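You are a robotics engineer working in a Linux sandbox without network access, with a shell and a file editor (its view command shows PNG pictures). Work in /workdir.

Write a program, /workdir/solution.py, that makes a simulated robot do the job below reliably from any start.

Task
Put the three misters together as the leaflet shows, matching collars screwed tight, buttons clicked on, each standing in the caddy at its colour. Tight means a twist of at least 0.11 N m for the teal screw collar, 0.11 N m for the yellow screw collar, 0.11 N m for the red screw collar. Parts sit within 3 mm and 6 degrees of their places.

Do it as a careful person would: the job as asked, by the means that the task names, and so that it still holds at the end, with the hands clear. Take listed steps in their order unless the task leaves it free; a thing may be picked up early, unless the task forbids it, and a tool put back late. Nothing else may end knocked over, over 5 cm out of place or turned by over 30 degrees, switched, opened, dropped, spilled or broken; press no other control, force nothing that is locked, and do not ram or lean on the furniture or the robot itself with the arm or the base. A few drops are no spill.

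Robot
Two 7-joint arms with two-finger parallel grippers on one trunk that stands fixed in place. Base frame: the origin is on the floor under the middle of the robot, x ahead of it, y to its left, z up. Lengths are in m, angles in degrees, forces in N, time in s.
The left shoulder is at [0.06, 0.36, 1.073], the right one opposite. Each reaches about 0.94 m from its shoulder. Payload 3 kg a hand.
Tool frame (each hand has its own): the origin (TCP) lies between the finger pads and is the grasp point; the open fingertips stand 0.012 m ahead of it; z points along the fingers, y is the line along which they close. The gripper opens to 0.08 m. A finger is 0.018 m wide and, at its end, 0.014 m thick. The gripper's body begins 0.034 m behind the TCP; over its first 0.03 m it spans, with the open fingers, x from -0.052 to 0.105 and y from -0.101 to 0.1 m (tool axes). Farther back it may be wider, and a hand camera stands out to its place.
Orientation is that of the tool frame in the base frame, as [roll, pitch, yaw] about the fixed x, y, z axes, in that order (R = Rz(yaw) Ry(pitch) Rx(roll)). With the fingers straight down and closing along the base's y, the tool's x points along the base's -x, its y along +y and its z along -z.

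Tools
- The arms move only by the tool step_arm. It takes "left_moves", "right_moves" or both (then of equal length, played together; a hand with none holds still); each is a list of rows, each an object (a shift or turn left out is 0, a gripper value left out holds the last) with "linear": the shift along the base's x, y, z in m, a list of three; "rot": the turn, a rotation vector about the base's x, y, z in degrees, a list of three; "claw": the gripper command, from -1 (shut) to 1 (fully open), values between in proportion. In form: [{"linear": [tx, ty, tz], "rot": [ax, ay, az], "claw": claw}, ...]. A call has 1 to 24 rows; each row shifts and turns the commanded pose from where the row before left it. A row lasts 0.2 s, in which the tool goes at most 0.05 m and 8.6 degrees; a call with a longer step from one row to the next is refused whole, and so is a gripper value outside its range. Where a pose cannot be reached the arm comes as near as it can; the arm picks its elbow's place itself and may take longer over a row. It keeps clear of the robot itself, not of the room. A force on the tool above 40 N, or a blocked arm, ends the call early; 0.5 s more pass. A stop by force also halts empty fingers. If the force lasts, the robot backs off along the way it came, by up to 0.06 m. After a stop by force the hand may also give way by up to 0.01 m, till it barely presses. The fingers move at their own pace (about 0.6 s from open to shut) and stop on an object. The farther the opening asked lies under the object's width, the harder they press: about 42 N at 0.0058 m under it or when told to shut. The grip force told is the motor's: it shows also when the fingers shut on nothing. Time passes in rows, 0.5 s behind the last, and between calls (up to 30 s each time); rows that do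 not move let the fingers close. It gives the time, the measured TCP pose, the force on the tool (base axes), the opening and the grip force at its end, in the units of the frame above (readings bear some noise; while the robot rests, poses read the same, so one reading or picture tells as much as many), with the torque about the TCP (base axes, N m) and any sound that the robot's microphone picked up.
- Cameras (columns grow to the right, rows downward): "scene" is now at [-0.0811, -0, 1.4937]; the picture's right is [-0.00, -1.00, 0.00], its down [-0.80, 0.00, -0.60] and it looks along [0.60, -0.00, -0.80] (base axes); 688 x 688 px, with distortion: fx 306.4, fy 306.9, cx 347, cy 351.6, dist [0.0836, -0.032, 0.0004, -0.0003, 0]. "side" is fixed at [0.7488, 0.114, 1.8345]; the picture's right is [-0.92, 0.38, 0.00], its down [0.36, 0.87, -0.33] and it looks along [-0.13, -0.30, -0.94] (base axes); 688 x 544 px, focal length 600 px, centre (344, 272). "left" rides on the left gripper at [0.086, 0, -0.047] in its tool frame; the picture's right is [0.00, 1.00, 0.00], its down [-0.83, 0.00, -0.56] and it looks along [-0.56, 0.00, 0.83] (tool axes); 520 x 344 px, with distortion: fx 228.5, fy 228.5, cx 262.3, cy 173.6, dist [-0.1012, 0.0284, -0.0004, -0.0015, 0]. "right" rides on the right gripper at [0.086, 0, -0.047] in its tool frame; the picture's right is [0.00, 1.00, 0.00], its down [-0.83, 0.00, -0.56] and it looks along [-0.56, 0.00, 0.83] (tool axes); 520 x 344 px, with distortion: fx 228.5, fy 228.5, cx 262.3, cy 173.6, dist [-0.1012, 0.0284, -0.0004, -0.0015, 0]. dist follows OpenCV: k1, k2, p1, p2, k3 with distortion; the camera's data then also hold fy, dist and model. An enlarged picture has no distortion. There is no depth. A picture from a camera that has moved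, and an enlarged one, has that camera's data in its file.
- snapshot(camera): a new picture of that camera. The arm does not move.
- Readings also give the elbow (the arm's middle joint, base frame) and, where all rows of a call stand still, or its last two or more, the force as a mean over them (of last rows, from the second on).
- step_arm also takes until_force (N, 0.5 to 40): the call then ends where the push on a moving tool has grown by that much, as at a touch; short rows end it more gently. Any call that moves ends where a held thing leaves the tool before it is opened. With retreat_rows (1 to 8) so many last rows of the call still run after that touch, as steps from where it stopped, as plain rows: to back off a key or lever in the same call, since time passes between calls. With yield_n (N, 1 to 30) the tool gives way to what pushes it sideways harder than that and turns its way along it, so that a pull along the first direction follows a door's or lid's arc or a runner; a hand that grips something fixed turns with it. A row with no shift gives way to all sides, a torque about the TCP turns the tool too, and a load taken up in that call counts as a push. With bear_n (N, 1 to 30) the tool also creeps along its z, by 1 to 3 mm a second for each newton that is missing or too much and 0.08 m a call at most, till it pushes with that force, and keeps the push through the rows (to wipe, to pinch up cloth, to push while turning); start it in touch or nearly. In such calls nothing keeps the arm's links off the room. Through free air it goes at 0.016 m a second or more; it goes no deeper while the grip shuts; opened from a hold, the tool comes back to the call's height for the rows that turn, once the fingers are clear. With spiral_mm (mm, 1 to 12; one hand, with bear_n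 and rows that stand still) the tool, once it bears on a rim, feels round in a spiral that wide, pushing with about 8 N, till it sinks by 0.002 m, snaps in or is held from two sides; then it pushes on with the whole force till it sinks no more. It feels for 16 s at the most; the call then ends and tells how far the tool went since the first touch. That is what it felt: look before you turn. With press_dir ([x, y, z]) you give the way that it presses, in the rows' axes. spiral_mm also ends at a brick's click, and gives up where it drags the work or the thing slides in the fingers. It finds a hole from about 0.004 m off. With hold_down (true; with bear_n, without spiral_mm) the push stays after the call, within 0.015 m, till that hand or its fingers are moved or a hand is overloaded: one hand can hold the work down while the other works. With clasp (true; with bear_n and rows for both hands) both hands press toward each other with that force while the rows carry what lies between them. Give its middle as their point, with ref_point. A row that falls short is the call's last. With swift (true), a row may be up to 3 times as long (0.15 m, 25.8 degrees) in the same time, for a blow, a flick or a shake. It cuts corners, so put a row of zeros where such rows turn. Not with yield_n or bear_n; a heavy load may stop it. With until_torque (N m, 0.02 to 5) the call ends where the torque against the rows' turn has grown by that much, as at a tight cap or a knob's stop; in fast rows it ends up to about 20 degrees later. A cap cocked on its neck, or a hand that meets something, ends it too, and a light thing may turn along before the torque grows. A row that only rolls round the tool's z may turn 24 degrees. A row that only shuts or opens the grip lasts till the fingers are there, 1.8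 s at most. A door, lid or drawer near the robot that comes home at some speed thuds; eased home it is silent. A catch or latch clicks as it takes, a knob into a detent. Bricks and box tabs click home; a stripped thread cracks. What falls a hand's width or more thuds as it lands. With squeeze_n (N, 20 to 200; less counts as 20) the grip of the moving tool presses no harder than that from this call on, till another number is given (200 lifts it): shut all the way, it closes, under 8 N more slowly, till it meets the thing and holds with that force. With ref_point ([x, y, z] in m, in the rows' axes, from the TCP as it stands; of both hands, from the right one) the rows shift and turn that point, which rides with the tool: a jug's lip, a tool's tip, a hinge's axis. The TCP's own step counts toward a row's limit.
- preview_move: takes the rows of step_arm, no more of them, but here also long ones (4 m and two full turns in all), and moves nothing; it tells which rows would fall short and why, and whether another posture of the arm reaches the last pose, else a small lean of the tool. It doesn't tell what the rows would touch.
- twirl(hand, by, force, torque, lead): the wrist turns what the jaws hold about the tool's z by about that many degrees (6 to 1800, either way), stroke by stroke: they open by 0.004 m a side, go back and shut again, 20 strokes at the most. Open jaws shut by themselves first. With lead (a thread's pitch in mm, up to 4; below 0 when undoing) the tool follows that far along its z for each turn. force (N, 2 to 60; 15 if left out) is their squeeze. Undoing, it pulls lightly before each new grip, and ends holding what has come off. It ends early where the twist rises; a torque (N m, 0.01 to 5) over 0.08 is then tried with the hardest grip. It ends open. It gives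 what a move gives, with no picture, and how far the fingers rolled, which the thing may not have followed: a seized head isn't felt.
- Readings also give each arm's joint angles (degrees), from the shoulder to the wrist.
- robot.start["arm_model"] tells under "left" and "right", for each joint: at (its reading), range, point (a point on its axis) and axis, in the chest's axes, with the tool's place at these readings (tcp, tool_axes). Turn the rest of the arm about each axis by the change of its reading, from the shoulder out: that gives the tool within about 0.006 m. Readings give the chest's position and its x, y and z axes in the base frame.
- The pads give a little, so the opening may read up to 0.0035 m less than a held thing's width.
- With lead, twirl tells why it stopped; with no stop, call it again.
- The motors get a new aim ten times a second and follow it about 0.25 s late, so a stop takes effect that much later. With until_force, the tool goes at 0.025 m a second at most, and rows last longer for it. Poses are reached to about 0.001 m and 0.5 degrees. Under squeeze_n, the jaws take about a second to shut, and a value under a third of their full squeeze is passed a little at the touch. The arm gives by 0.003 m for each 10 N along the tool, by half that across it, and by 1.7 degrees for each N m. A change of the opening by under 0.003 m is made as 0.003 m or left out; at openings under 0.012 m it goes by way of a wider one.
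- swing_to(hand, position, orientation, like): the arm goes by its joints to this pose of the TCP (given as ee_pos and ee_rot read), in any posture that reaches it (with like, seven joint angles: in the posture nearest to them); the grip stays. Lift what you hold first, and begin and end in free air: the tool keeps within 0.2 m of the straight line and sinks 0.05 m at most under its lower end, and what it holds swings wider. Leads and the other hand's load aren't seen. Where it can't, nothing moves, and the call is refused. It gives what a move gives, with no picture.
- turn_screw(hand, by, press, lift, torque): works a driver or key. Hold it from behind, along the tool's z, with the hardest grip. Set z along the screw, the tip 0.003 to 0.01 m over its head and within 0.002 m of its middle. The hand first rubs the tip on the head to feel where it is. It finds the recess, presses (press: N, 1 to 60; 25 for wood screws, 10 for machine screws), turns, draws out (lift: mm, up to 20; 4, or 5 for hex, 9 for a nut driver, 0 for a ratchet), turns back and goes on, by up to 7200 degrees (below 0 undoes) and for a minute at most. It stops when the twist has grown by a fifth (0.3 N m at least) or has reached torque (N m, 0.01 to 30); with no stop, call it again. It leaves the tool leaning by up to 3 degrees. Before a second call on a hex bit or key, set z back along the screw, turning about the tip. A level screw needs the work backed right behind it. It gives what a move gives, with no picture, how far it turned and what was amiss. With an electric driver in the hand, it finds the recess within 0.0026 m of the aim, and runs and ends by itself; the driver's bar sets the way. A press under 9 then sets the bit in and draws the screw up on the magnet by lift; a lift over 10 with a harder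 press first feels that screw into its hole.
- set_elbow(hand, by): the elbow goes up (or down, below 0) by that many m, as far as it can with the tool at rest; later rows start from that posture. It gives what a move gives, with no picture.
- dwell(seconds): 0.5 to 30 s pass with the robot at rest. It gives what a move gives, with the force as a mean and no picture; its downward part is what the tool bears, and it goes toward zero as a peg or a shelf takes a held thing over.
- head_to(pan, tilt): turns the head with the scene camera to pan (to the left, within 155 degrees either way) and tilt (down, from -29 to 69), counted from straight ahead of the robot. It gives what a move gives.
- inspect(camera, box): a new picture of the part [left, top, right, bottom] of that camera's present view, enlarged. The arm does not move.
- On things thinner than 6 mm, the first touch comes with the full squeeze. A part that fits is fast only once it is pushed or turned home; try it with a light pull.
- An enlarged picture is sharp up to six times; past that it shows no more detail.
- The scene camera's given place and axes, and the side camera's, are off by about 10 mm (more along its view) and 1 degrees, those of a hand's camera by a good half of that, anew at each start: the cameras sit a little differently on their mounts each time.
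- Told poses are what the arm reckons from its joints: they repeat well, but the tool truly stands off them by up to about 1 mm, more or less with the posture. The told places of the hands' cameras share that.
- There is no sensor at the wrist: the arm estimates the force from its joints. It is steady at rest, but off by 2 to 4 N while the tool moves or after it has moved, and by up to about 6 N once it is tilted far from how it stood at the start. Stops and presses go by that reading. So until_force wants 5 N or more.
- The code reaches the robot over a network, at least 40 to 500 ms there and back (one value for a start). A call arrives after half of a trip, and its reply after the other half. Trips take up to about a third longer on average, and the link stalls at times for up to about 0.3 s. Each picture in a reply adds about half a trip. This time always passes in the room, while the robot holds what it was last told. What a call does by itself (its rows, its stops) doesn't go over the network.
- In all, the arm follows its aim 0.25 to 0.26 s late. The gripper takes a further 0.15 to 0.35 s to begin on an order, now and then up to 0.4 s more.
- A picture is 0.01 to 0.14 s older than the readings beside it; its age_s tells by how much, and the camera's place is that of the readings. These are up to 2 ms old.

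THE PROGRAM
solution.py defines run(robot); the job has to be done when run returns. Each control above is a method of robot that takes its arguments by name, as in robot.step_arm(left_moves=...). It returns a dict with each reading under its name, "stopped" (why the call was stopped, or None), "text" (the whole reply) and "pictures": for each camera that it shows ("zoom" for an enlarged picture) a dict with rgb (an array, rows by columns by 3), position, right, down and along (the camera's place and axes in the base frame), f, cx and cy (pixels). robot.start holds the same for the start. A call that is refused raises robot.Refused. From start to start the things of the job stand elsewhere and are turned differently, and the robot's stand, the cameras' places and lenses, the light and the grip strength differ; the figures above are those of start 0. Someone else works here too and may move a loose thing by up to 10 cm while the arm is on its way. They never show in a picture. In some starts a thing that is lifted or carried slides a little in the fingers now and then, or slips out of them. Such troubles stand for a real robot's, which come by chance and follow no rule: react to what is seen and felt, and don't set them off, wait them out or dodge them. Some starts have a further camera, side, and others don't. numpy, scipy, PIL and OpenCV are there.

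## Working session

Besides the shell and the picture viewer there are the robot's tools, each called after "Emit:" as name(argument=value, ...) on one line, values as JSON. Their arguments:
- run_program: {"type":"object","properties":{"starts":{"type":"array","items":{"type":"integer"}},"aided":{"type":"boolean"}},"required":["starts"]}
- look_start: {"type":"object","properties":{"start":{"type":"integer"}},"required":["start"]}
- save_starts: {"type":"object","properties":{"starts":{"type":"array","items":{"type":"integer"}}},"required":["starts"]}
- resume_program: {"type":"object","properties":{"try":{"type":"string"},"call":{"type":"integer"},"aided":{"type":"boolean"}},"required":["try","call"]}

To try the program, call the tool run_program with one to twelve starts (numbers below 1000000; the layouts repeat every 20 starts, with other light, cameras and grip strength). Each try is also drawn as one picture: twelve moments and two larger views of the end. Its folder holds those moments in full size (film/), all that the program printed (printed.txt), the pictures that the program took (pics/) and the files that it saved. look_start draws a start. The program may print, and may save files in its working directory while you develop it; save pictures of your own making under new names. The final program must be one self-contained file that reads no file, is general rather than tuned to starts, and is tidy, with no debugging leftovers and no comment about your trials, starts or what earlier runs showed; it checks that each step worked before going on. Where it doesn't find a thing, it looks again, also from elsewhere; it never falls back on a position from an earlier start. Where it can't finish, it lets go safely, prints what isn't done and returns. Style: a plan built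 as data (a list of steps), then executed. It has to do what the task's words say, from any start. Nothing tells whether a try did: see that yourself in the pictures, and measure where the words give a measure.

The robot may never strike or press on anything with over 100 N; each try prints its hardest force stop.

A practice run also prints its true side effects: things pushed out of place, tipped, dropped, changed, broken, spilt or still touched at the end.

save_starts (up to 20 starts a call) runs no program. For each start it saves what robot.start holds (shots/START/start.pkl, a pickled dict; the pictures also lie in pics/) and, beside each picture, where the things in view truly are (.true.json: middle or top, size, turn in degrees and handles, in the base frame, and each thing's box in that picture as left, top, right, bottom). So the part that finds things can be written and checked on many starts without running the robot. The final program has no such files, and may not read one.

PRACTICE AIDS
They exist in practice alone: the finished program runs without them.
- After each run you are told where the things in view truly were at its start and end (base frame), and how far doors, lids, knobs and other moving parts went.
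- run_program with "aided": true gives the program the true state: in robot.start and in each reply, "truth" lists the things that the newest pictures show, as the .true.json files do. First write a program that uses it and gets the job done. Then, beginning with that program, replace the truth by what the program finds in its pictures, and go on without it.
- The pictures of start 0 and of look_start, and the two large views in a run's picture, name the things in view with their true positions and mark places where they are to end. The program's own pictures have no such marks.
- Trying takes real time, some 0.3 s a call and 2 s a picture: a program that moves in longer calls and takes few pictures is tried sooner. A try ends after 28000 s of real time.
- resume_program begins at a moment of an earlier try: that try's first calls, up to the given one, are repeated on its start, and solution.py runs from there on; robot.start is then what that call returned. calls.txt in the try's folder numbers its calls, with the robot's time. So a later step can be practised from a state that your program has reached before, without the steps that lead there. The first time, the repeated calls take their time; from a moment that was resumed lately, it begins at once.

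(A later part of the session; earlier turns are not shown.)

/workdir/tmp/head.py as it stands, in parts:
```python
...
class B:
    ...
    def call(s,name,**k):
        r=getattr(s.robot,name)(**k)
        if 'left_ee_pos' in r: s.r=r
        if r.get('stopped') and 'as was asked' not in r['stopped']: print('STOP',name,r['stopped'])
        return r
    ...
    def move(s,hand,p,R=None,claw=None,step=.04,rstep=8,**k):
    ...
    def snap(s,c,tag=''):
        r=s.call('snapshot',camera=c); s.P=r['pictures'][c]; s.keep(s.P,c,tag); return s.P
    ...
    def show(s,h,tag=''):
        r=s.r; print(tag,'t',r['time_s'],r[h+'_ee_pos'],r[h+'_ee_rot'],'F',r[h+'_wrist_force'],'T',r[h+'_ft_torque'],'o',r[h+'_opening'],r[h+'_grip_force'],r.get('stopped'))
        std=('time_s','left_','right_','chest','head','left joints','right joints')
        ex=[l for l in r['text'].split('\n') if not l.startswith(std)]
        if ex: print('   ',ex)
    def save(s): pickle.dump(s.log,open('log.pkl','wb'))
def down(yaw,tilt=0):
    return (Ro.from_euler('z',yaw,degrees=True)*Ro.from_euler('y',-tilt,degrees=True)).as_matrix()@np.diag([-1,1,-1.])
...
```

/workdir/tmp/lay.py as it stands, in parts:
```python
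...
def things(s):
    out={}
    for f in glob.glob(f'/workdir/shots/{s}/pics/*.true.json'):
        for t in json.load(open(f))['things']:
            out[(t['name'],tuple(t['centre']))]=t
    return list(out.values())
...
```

```bash
cd /workdir; cat tmp/lay.py tmp/dim.py tmp/showlog.py tmp/mont.py; cat solution.py | tail -60
```

```text
import json,glob,pickle
def things(s):
    out={}
    for f in glob.glob(f'/workdir/shots/{s}/pics/*.true.json'):
        for t in json.load(open(f))['things']:
            out[(t['name'],tuple(t['centre']))]=t
    return list(out.values())
if __name__=='__main__':
  for s in range(20):
    d=pickle.load(open(f'/workdir/shots/{s}/start.pkl','rb'))
    print('==',s,list(d['pictures']),d['left_ee_pos'],d['right_ee_pos'],d['chest position'],d['head pan, tilt'])
    T=sorted(things(s),key=lambda t:t['name'])
    seen=set()
    for t in T:
        n=t['name']
        if any(k in n for k in ['caddy','stand']): print('  ',n,t['centre'],t.get('size'),t.get('yaw'),t.get('foot_top_z'))
        elif any(k in n for k in ['pump','bottle','collar','button']):
            k=n.split()[-1]
            if (k,tuple(t['size'])) not in seen:
                seen.add((k,tuple(t['size'])));print('  ',k,t['size'],t.get('foot_top_z'),t['tilt'],end=';')
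    print()
    print('   ',[t['name'] for t in T if 'bottle' in t['name']], [t['name'] for t in T if not any(k in t['name'] for k in ['pump','bottle','collar','button','caddy','stand'])])
import pickle,sys,numpy as np,cv2
sys.path.insert(0,'tmp')
from cal import *
from scipy.ndimage import map_coordinates
L=pickle.load(open('runs/006_start0/log.pkl','rb'))
x=calib([P for P in L if P['tag']=='survey'],'tcp')
def cam(P):
    p,R=P['right_']; return p+R@(m0+M0@x[:3]*1e-3), R@M0@Ro.from_rotvec(x[3:6],degrees=True).as_matrix()
def edges(P,uv,n,W):
    im=cv2.GaussianBlur(P['rgb'].astype('f4'),(0,0),.8)
    s=np.arange(-W,W+.1,.5); q=uv[:,None]+s[None,:,None]*n[:,None]
    v=cv2.remap(im,q[...,0].astype('f4'),q[...,1].astype('f4'),cv2.INTER_CUBIC,borderMode=cv2.BORDER_REPLICATE)
    g=np.linalg.norm(v[:,2:]-v[:,:-2],axis=2); i=np.clip(g.argmax(1),1,g.shape[1]-2); k=np.arange(len(g))
    a,b,c=g[k,i-1],g[k,i],g[k,i+1]
    return s[1:-1][i]+.5*np.clip(.5*(a-c)/np.minimum(a-2*b+c,-1e-6),-1,1),b
def fit(tag,c,circs,draw=None):
    V=[P for P in L if P['tag']==tag]
    th=np.r_[c,np.array([[r,z] for r,z,_,_ in circs]).ravel()]*1.0
    def pts(th,P):
        cc,C=cam(P); az=np.arctan2(c[1]/1e3-cc[1],c[0]/1e3-cc[0]); out=[]
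        for j,(_,_,a0,a1) in enumerate(circs):
            r,z=th[2+2*j:4+2*j]; a=az+np.radians(np.linspace(a0,a1,60))
            f=lambda a:proj(P,cc,C,np.stack([th[0]+r*np.cos(a),th[1]+r*np.sin(a),z+0*a],-1)/1e3)
            u=f(a); t=f(a+.01)-u; t/=np.linalg.norm(t,axis=1,keepdims=True); out.append(np.c_[u,t[:,1],-t[:,0]])
        return np.vstack(out)
    for W in (12,8,5,3,2,2):
        T=[]
        for P in V:
            q=pts(th,P); d,g=edges(P,q[:,:2],q[:,2:],W); T.append((q[:,:2]+d[:,None]*q[:,2:],q[:,2:],g>3))
        f=lambda th:np.concatenate([((pts(th,P)[:,:2]-t)*n).sum(1)*ok for P,(t,n,ok) in zip(V,T)])
        th=least_squares(f,th,loss='cauchy',f_scale=max(.5,W/4)).x
    print(tag,th[:2],th[2:].reshape(-1,2).tolist() and np.round(th[2:].reshape(-1,2),2).tolist(),'res %.2f'%np.median(np.abs(f(th))))
    ims=[]
    for P in V:
        im=P['rgb'][:,:,::-1].copy()
        for u in pts(th,P): cv2.circle(im,(int(round(u[0])),int(round(u[1]))),0,(255,0,255),-1)
        ims.append(im[::-1,::-1])
    return th,np.hstack(ims)
if __name__=='__main__':
    a=np.radians(-54);u=np.array([np.cos(a),np.sin(a)]);v=np.array([-u[1],u[0]]);o=[]
    H=[fit('caddy',np.array([599,58])+u*s+v*9,[(21,832,0,360)])[0] for s in (-62,0,62)]
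    print([np.linalg.norm(H[i][:2]-H[i+1][:2]) for i in (0,1)],(H[1][:2]-[599,58])@v,(H[1][:2]-[599,58])@u)
    o.append(fit('collar',[762,-31],[(6.7,817,0,360),(14.5,815.7,-85,85),(14.5,800,110,250)])[1])
    o.append(fit('button',[521,-72],[(8,814.4,-85,85),(8,800,110,250)])[1])
    o.append(fit('pump',[456,138],[(10.5,900,110,250),(10.5,901.5,45,100),(10.5,901.5,260,315),(1.3,924,-90,90),(6,914,40,85),(6,914,-85,-40)])[1])
    o.append(fit('neck',[613,-99],[(11.5,899,-85,85),(8,899,-70,70)])[1])
    o.append(fit('bottle',[613,-99],[(11.5,899,-85,85),(20,800,120,240)])[1])
    cv2.imwrite('tmp/a.png',np.vstack(o))
import pickle,sys,cv2,numpy as np
L=pickle.load(open(sys.argv[1]+'/log.pkl','rb')); tags=sys.argv[2].split(','); cols=int(sys.argv[3]) if len(sys.argv)>3 else 3
sc=float(sys.argv[4]) if len(sys.argv)>4 else .9
ims=[]
for P in L:
    if any(P['tag'].startswith(t) for t in tags):
        im=cv2.resize(P['rgb'][::-1,::-1,::-1],(int(520*sc),int(346*sc))); cv2.putText(im,P['tag'],(4,16),0,.5,(255,0,255)); ims.append(im)
while len(ims)%cols: ims.append(ims[0]*0)
cv2.imwrite('tmp/a.png',np.vstack([np.hstack(ims[i:i+cols]) for i in range(0,len(ims),cols)]))
import sys
from PIL import Image, ImageDraw
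def mont(files,out,cols=3,rot=False,scale=1):
    ims=[Image.open(f).convert('RGB') for f in files]
    if rot: ims=[i.rotate(180) for i in ims]
    ims=[i.resize((int(i.width*scale),int(i.height*scale)),Image.LANCZOS) for i in ims]
    w=max(i.width for i in ims);h=max(i.height for i in ims)
    W=Image.new('RGB',(w*min(cols,len(ims)),h*((len(ims)+cols-1)//cols)))
    for k,i in enumerate(ims):
        ImageDraw.Draw(i).text((3,3),files[k].split('/')[-1],fill=(255,0,255))
        W.paste(i,(k%cols*w,k//cols*h))
    W.save(out)
if __name__=='__main__':
    mont(sys.argv[5:],sys.argv[1],int(sys.argv[2]),sys.argv[3]=='1',float(sys.argv[4]))
        n=int(max(np.linalg.norm(d)/step,np.linalg.norm(w)/rstep))+1
        row=dict(linear=list(d/n),rot=list(w/n))
        if claw is not None: row['claw']=claw
        rows=[row]*n
        while rows:
            r=s.call('step_arm',**{hand+'_moves':rows[:24]},**k); rows=rows[24:]
            if r.get('stopped'): break
        if 'reach' in r['text']: print([l for l in r['text'].split('\n') if 'reach' in l])
        return r
    def claw(s,hand,w,**k): return s.call('step_arm',**{hand+'_moves':[dict(claw=float(np.clip(w/.04-1,-1,1)))]},**k)
    def snap(s,c,tag=''):
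        r=s.call('snapshot',camera=c); s.P=r['pictures'][c]; s.keep(s.P,c,tag); return s.P
    def keep(s,P,c,tag):
        s.log.append(dict(P,cam=c,tag=tag,left=s.pose('left'),right_=s.pose('right'),open=(s.r['left_opening'],s.r['right_opening'])))
    def zoom(s,c,p,half,tag='',snap=True,asp=1.5):
        P=s.snap(c) if snap else s.P
        d=np.array(p)-P['position']; z=d@P['along']; x=(d@P['right'])/z; y=(d@P['down'])/z
        k=P.get('dist',[0,0]); r2=x*x+y*y; g=1+k[0]*r2+k[1]*r2*r2
        u=P['cx']+P['f']*x*g; v=P['cy']+P['f']*y*g
        h=half/z*P['f']; H_,W_=P['rgb'].shape[:2]; h=min(h,H_/2-1); u=np.clip(u,h*asp,W_-h*asp); v=np.clip(v,h,H_-h)
        r=s.call('inspect',camera=c,box=[int(u-h*asp),int(v-h),int(u+h*asp),int(v+h)]); s.keep(r['pictures']['zoom'],c,tag or 'zoom'); return r['pictures']['zoom']
    def show(s,h,tag=''):
        r=s.r; print(tag,'t',r['time_s'],r[h+'_ee_pos'],r[h+'_ee_rot'],'F',r[h+'_wrist_force'],'T',r[h+'_ft_torque'],'o',r[h+'_opening'],r[h+'_grip_force'],r.get('stopped'))
        std=('time_s','left_','right_','chest','head','left joints','right joints')
        ex=[l for l in r['text'].split('\n') if not l.startswith(std)]
        if ex: print('   ',ex)
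    def save(s): pickle.dump(s.log,open('log.pkl','wb'))
def down(yaw,tilt=0):
    return (Ro.from_euler('z',yaw,degrees=True)*Ro.from_euler('y',-tilt,degrees=True)).as_matrix()@np.diag([-1,1,-1.])
def fine(b,h,p,R=None,tol=.00025,n=5):
    if R is None: R=b.pose(h)[1]
    for i in range(n):
        b.move(h,p,R); e=b.pose(h)[0]-p
        if np.linalg.norm(e[:2])<tol: break
    print('  fine',i,np.round(e*1e3,1))
def lower(b,h,dz,step=.002,**k):
    n=int(np.ceil(abs(dz)/step)); assert n<=24
    r=b.call('step_arm',**{h+'_moves':[dict(linear=[0,0,-dz/n])]*n},**k); b.show(h,'lower'); return r
def truth(r,keys):
    for t in r.get('truth') or []:
        if any(k in t['name'] for k in keys): print('    T',t['name'],t['centre'],t.get('yaw'),t.get('tilt'),t.get('foot_top_z'),{k:v for k,v in t.items() if k not in('name','centre','yaw','tilt','foot_top_z','size','box')})
def run(robot):
    b=B(robot); h='right'; H=np.array([.568,.117]); R=down(36)
    b.move(h,[*H,.97],down(70)); b.move(h,[*H,.96],R); b.call('dwell',seconds=.5); b.zoom(h,[*H,.915],.025,'stem')
    b.snap('left'); print([t for t in b.r['truth'] if 'leaflet' in t['name']])
    for w in (0,.08):
        b.claw(h,w); b.call('dwell',seconds=.5); r=b.call('inspect',camera=h,box=[210,250,314,320] if w==0 else [120,170,404,344]); b.keep(r['pictures']['zoom'],h,'fingers')
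    c=[.52014,-.07199]
    b.move(h,[*c,1.0],R,claw=-.2); b.move(h,[*c,.85],R); b.zoom(h,[*c,.808],.02,'button'); truth(b.r,['button']); fine(b,h,np.r_[c,.814],R,n=3)
    b.claw(h,0,squeeze_n=200); b.show(h,'grip'); b.move(h,[*c,1.0],R,step=.02); b.move(h,[*H,1.0],R); b.move(h,[*H,.965],R); b.call('dwell',seconds=.5)
    b.zoom(h,[*H,.94],.035,'own')
    for d in [(2.2,0),(-2.2,0),(0,2.2),(0,-2.2),(1.3,0),(-1.3,0),(0,1.3),(0,-1.3),(0,0)]:
        fine(b,h,np.r_[H+np.array(d)/1e3,.947],R,n=2); p=b.pose(h)[0]
        r=b.call('step_arm',right_moves=[dict(linear=[0,0,-.001])]*14,until_force=5); print(d,np.round((p[:2]-H)*1e3,1),r[h+'_ee_pos'],r[h+'_wrist_force'],[l for l in r['text'].split('\n') if 'sound' in l.lower() or 'click' in l])
        if d!=(0,0): b.move(h,[*b.pose(h)[0][:2],.948],R)
    b.zoom('left',[*H,.925],.025,'watch'); truth(b.r,['button'])
    for N in (6,10,14,18,24):
        r=b.call('step_arm',right_moves=[{}]*5,bear_n=N); b.show(h,N); print({k:v for k,v in r.items() if not k.startswith(('left','right','text','pict','truth','chest','head'))})
    b.call('step_arm',right_moves=[{}]*4,bear_n=1); b.show(h); b.claw(h,.035); b.move(h,[*H,.975],R); b.zoom('left',[*H,.925],.025,'watch'); truth(b.r,['button','pump']);b.zoom(h,[*H,.925],.025,'done')
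    b.save()
```

```bash
cd /workdir; python tmp/showlog.py runs/005_start0 "" 3 1.0; cp tmp/a.png tmp/b.png; python tmp/showlog.py runs/006_start0 caddy,pump,bottle,neck,button,collar 4 0.8; python - <<'E'
import sys; sys.path.insert(0,'tmp')
from lay import things
for t in sorted(things(0),key=lambda t:t['name']): print({k:v for k,v in t.items() if k!='box'})
E
```

```text
{'name': 'drying stand', 'centre': [0.488, 0.17, 0.85], 'size': [0.152, 0.064, 0.1], 'yaw': 45.0, 'tilt': 0, 'foot_top_z': [0.8, 0.9]}
{'name': "pail's wire loop", 'centre': [0.645, 0.352, 0.898], 'moves': 'turns', 'axis': [-0.75, 0.66, 0.0], 'pivot': [0.684, 0.339, 0.898], 'now': -0.0, 'shut_open': [0.0, 85.0]}
{'name': 'red mister bottle', 'centre': [0.639, -0.196, 0.849], 'size': [0.04, 0.04, 0.099], 'yaw': 98.0, 'tilt': 0, 'foot_top_z': [0.8, 0.899]}
{'name': 'red screw collar', 'centre': [0.81, -0.081, 0.808], 'size': [0.029, 0.029, 0.017], 'yaw': -57.0, 'tilt': 0, 'foot_top_z': [0.8, 0.817]}
{'name': 'spray button', 'centre': [0.521, -0.072, 0.807], 'size': [0.016, 0.016, 0.015], 'yaw': -177.0, 'tilt': 0, 'foot_top_z': [0.8, 0.815]}
{'name': 'spray button', 'centre': [0.444, 0.037, 0.807], 'size': [0.016, 0.016, 0.015], 'yaw': 100.0, 'tilt': 0, 'foot_top_z': [0.8, 0.815]}
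{'name': 'spray button', 'centre': [0.582, -0.047, 0.807], 'size': [0.016, 0.016, 0.015], 'yaw': -78.0, 'tilt': 0, 'foot_top_z': [0.8, 0.815]}
{'name': 'spray pump', 'centre': [0.456, 0.138, 0.867], 'size': [0.021, 0.021, 0.114], 'yaw': -45.0, 'tilt': 0, 'foot_top_z': [0.81, 0.924]}
{'name': 'spray pump', 'centre': [0.488, 0.17, 0.867], 'size': [0.021, 0.021, 0.114], 'yaw': -45.0, 'tilt': 0, 'foot_top_z': [0.81, 0.924]}
{'name': 'spray pump', 'centre': [0.52, 0.202, 0.867], 'size': [0.021, 0.021, 0.114], 'yaw': -45.0, 'tilt': 0, 'foot_top_z': [0.81, 0.924]}
{'name': 'teal mister bottle', 'centre': [0.613, -0.099, 0.849], 'size': [0.04, 0.04, 0.099], 'yaw': 159.0, 'tilt': 0, 'foot_top_z': [0.8, 0.899]}
{'name': 'teal screw collar', 'centre': [0.762, -0.031, 0.808], 'size': [0.029, 0.029, 0.017], 'yaw': -20.0, 'tilt': 0, 'foot_top_z': [0.8, 0.817]}
{'name': 'wide wash brush', 'centre': [0.672, 0.467, 0.901], 'size': [0.3, 0.034, 0.014], 'yaw': -55.0, 'tilt': 40, 'foot_top_z': [0.799, 1.003]}
{'name': 'wooden caddy', 'centre': [0.599, 0.058, 0.816], 'size': [0.196, 0.076, 0.032], 'yaw': -54.0, 'tilt': 0, 'foot_top_z': [0.8, 0.832]}
{'name': 'yellow mister bottle', 'centre': [0.708, -0.079, 0.849], 'size': [0.04, 0.04, 0.099], 'yaw': 116.0, 'tilt': 0, 'foot_top_z': [0.8, 0.899]}
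{'name': 'yellow screw collar', 'centre': [0.728, -0.299, 0.808], 'size': [0.029, 0.029, 0.017], 'yaw': -101.0, 'tilt': 0, 'foot_top_z': [0.8, 0.817]}
```

View /workdir/tmp/b.png

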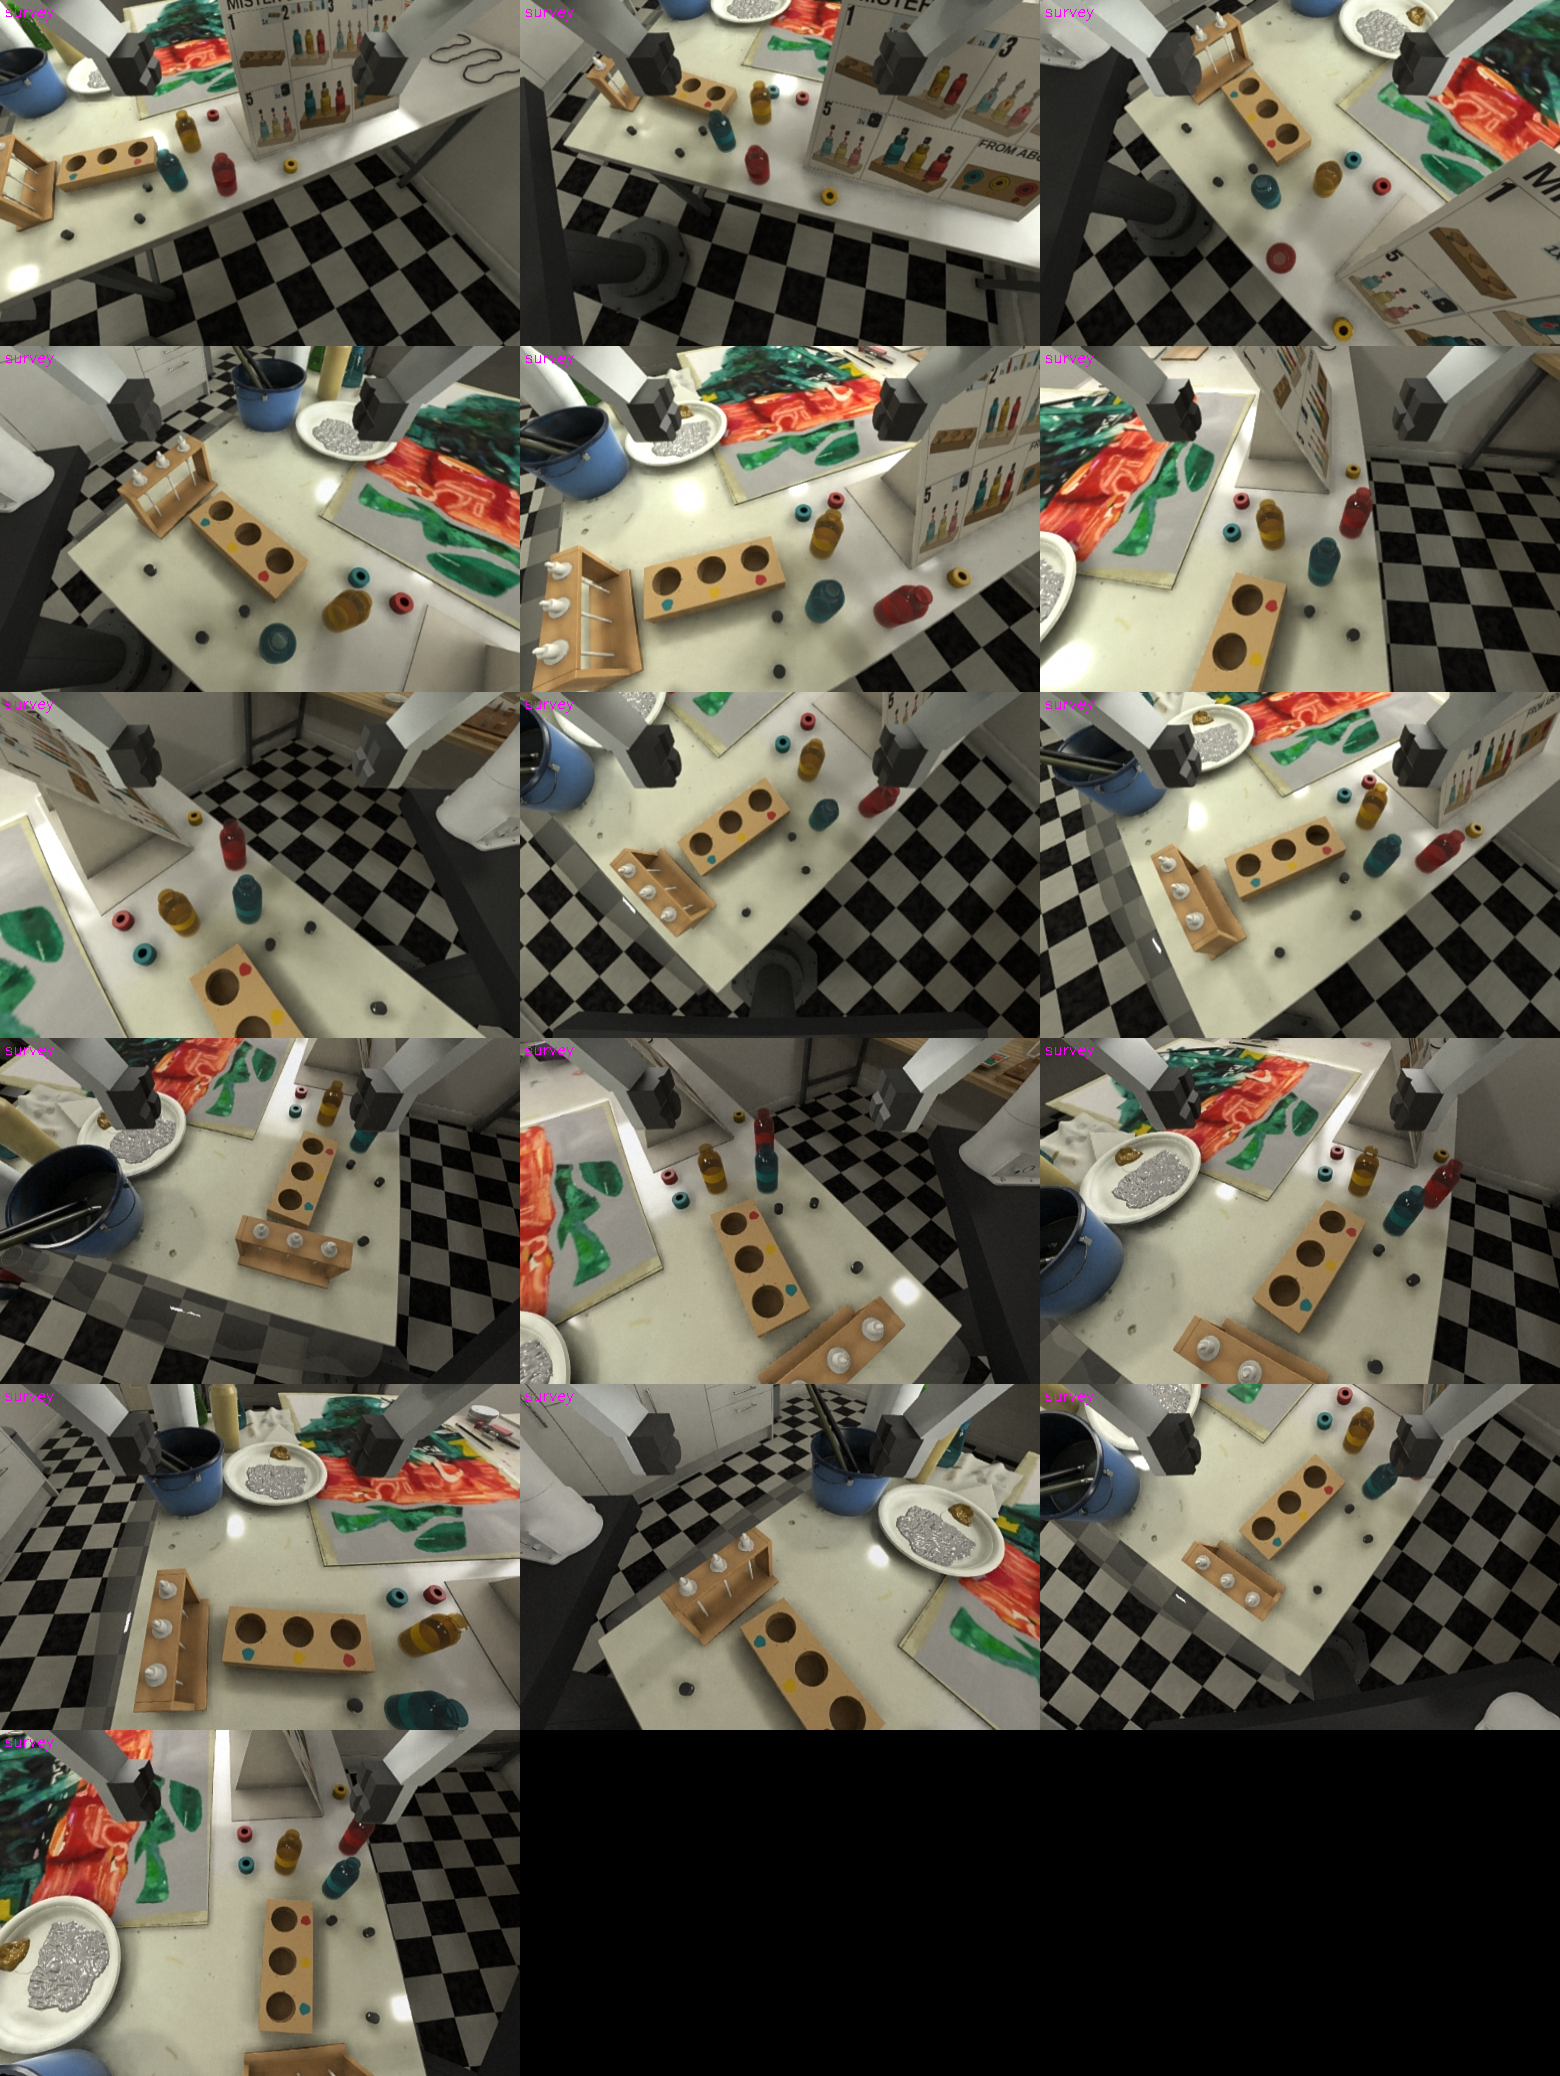

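View /workdir/tmp/a.png

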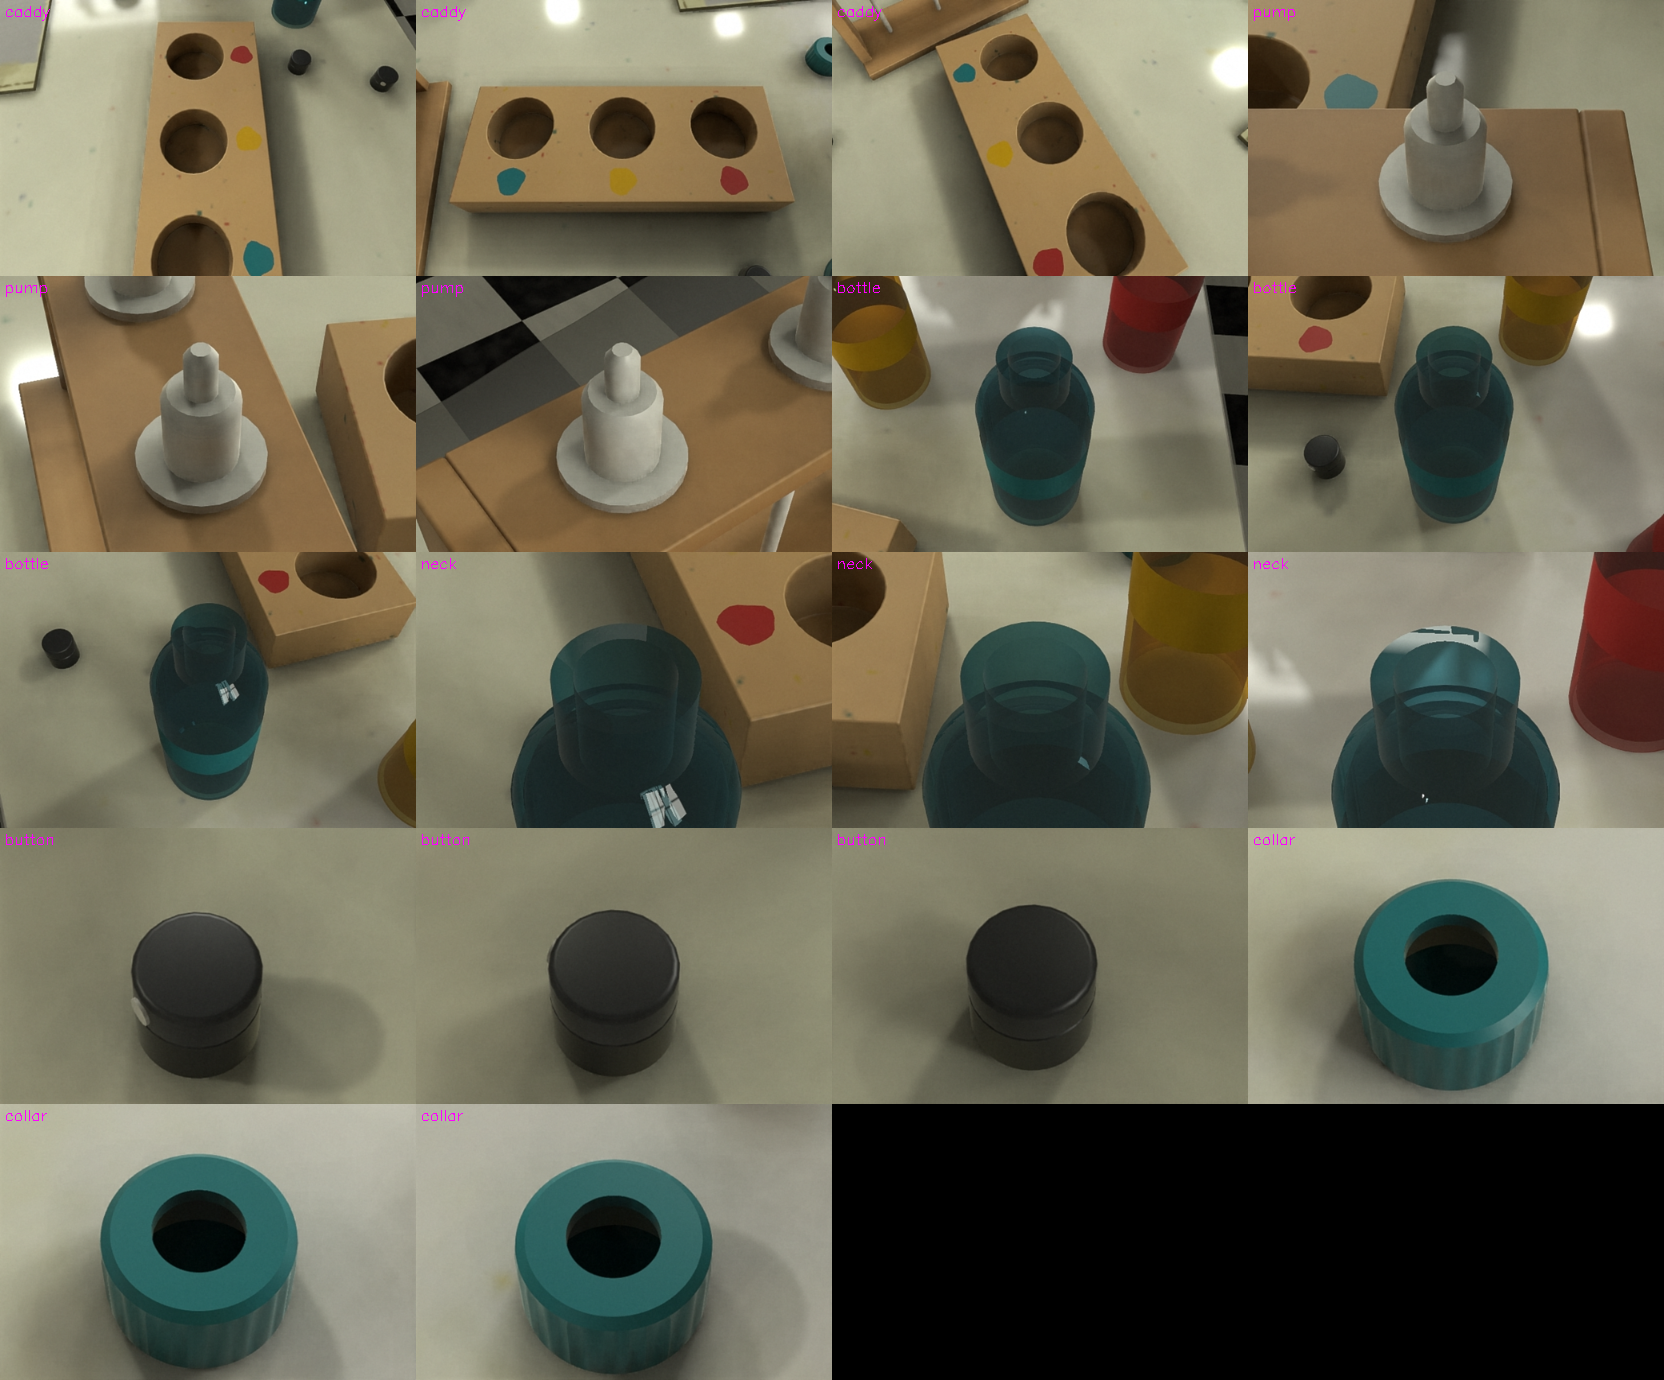

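View /workdir/tmp/lay.png

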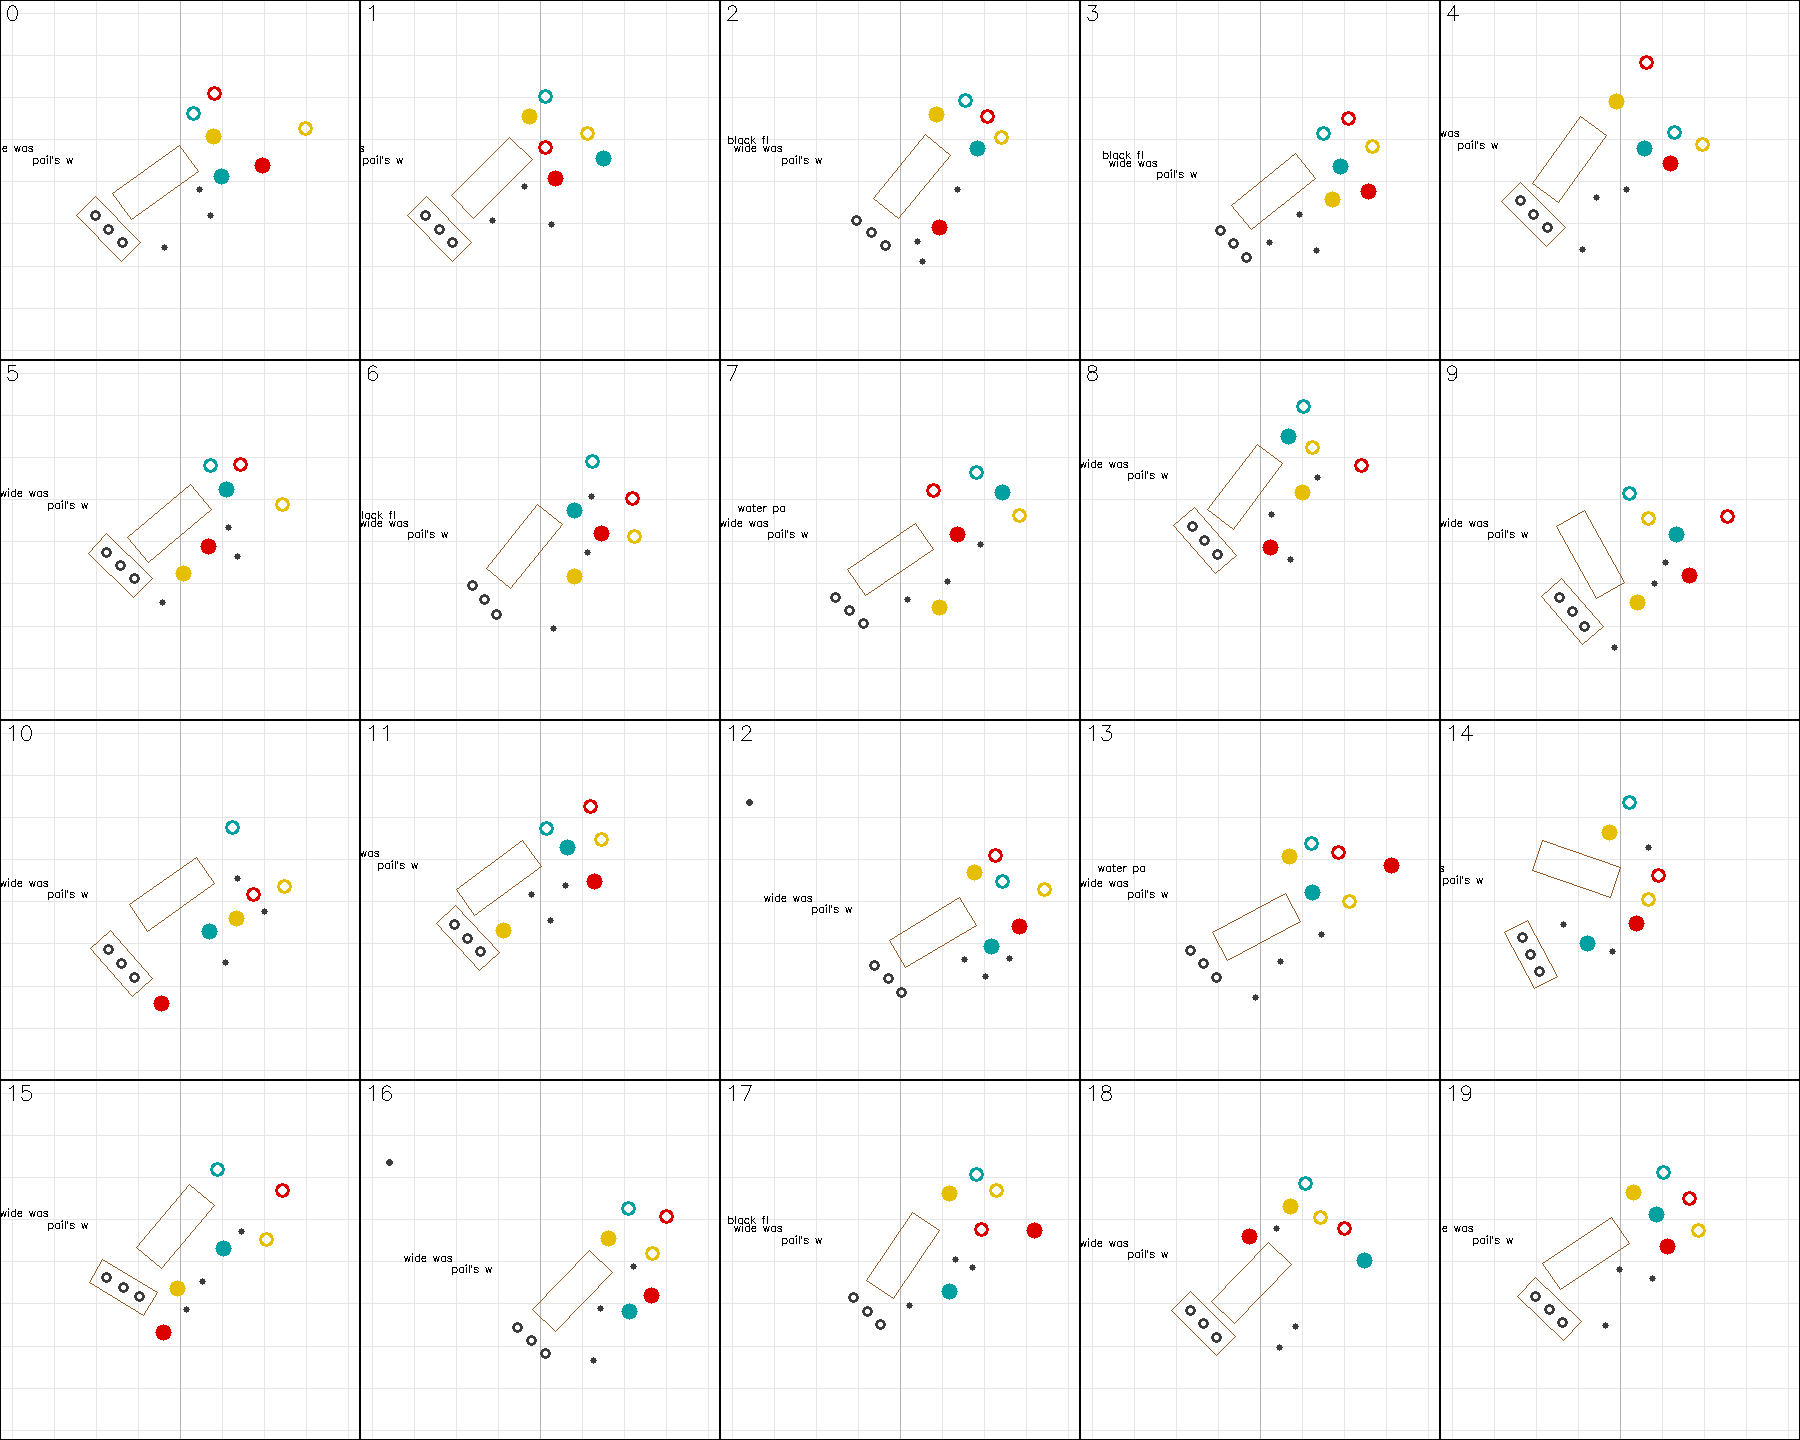

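```bash
cd /workdir; cat tmp/head.py > solution.py; cat >> solution.py <<'E'
SV={'right':[(.52,-.30,1.15,20,-10),(.62,-.28,1.15,60,-10),(.66,-.12,1.14,110,-15),(.60,-.04,1.13,60,0),(.62,-.02,1.13,0,-10),(.60,0,1.13,-70,-10),(.56,-.02,1.15,0,-32),(.48,.02,1.13,10,-10)],
 'left':[(.50,.22,1.14,-30,-10),(.60,.14,1.13,-110,-10),(.68,.06,1.14,-50,-15),(.62,.10,1.13,-10,-5),(.56,.08,1.13,60,-10),(.54,.06,1.15,-10,-32)]}
def run(robot):
    b=B(robot); T={}
    for t in robot.start['truth']: T[t['name'],tuple(t['centre'])]=t
    b.move('left',[.40,.42,1.2],down(0))
    for h,s in (('right',-1),('left',1)):
        for x,y,z,yaw,tilt in SV[h]:
            b.move(h,[x,y,z],down(yaw,tilt)); b.call('dwell',seconds=.5); b.snap(h,'survey')
            for t in b.r['truth']: T[t['name'],tuple(t['centre'])]=t
        b.move(h,[.40,.42*s,1.2],down(0))
    b.show('left')
    b.save(); pickle.dump(list(T.values()),open('truth.pkl','wb'))
E
```

```text
(no output)
```

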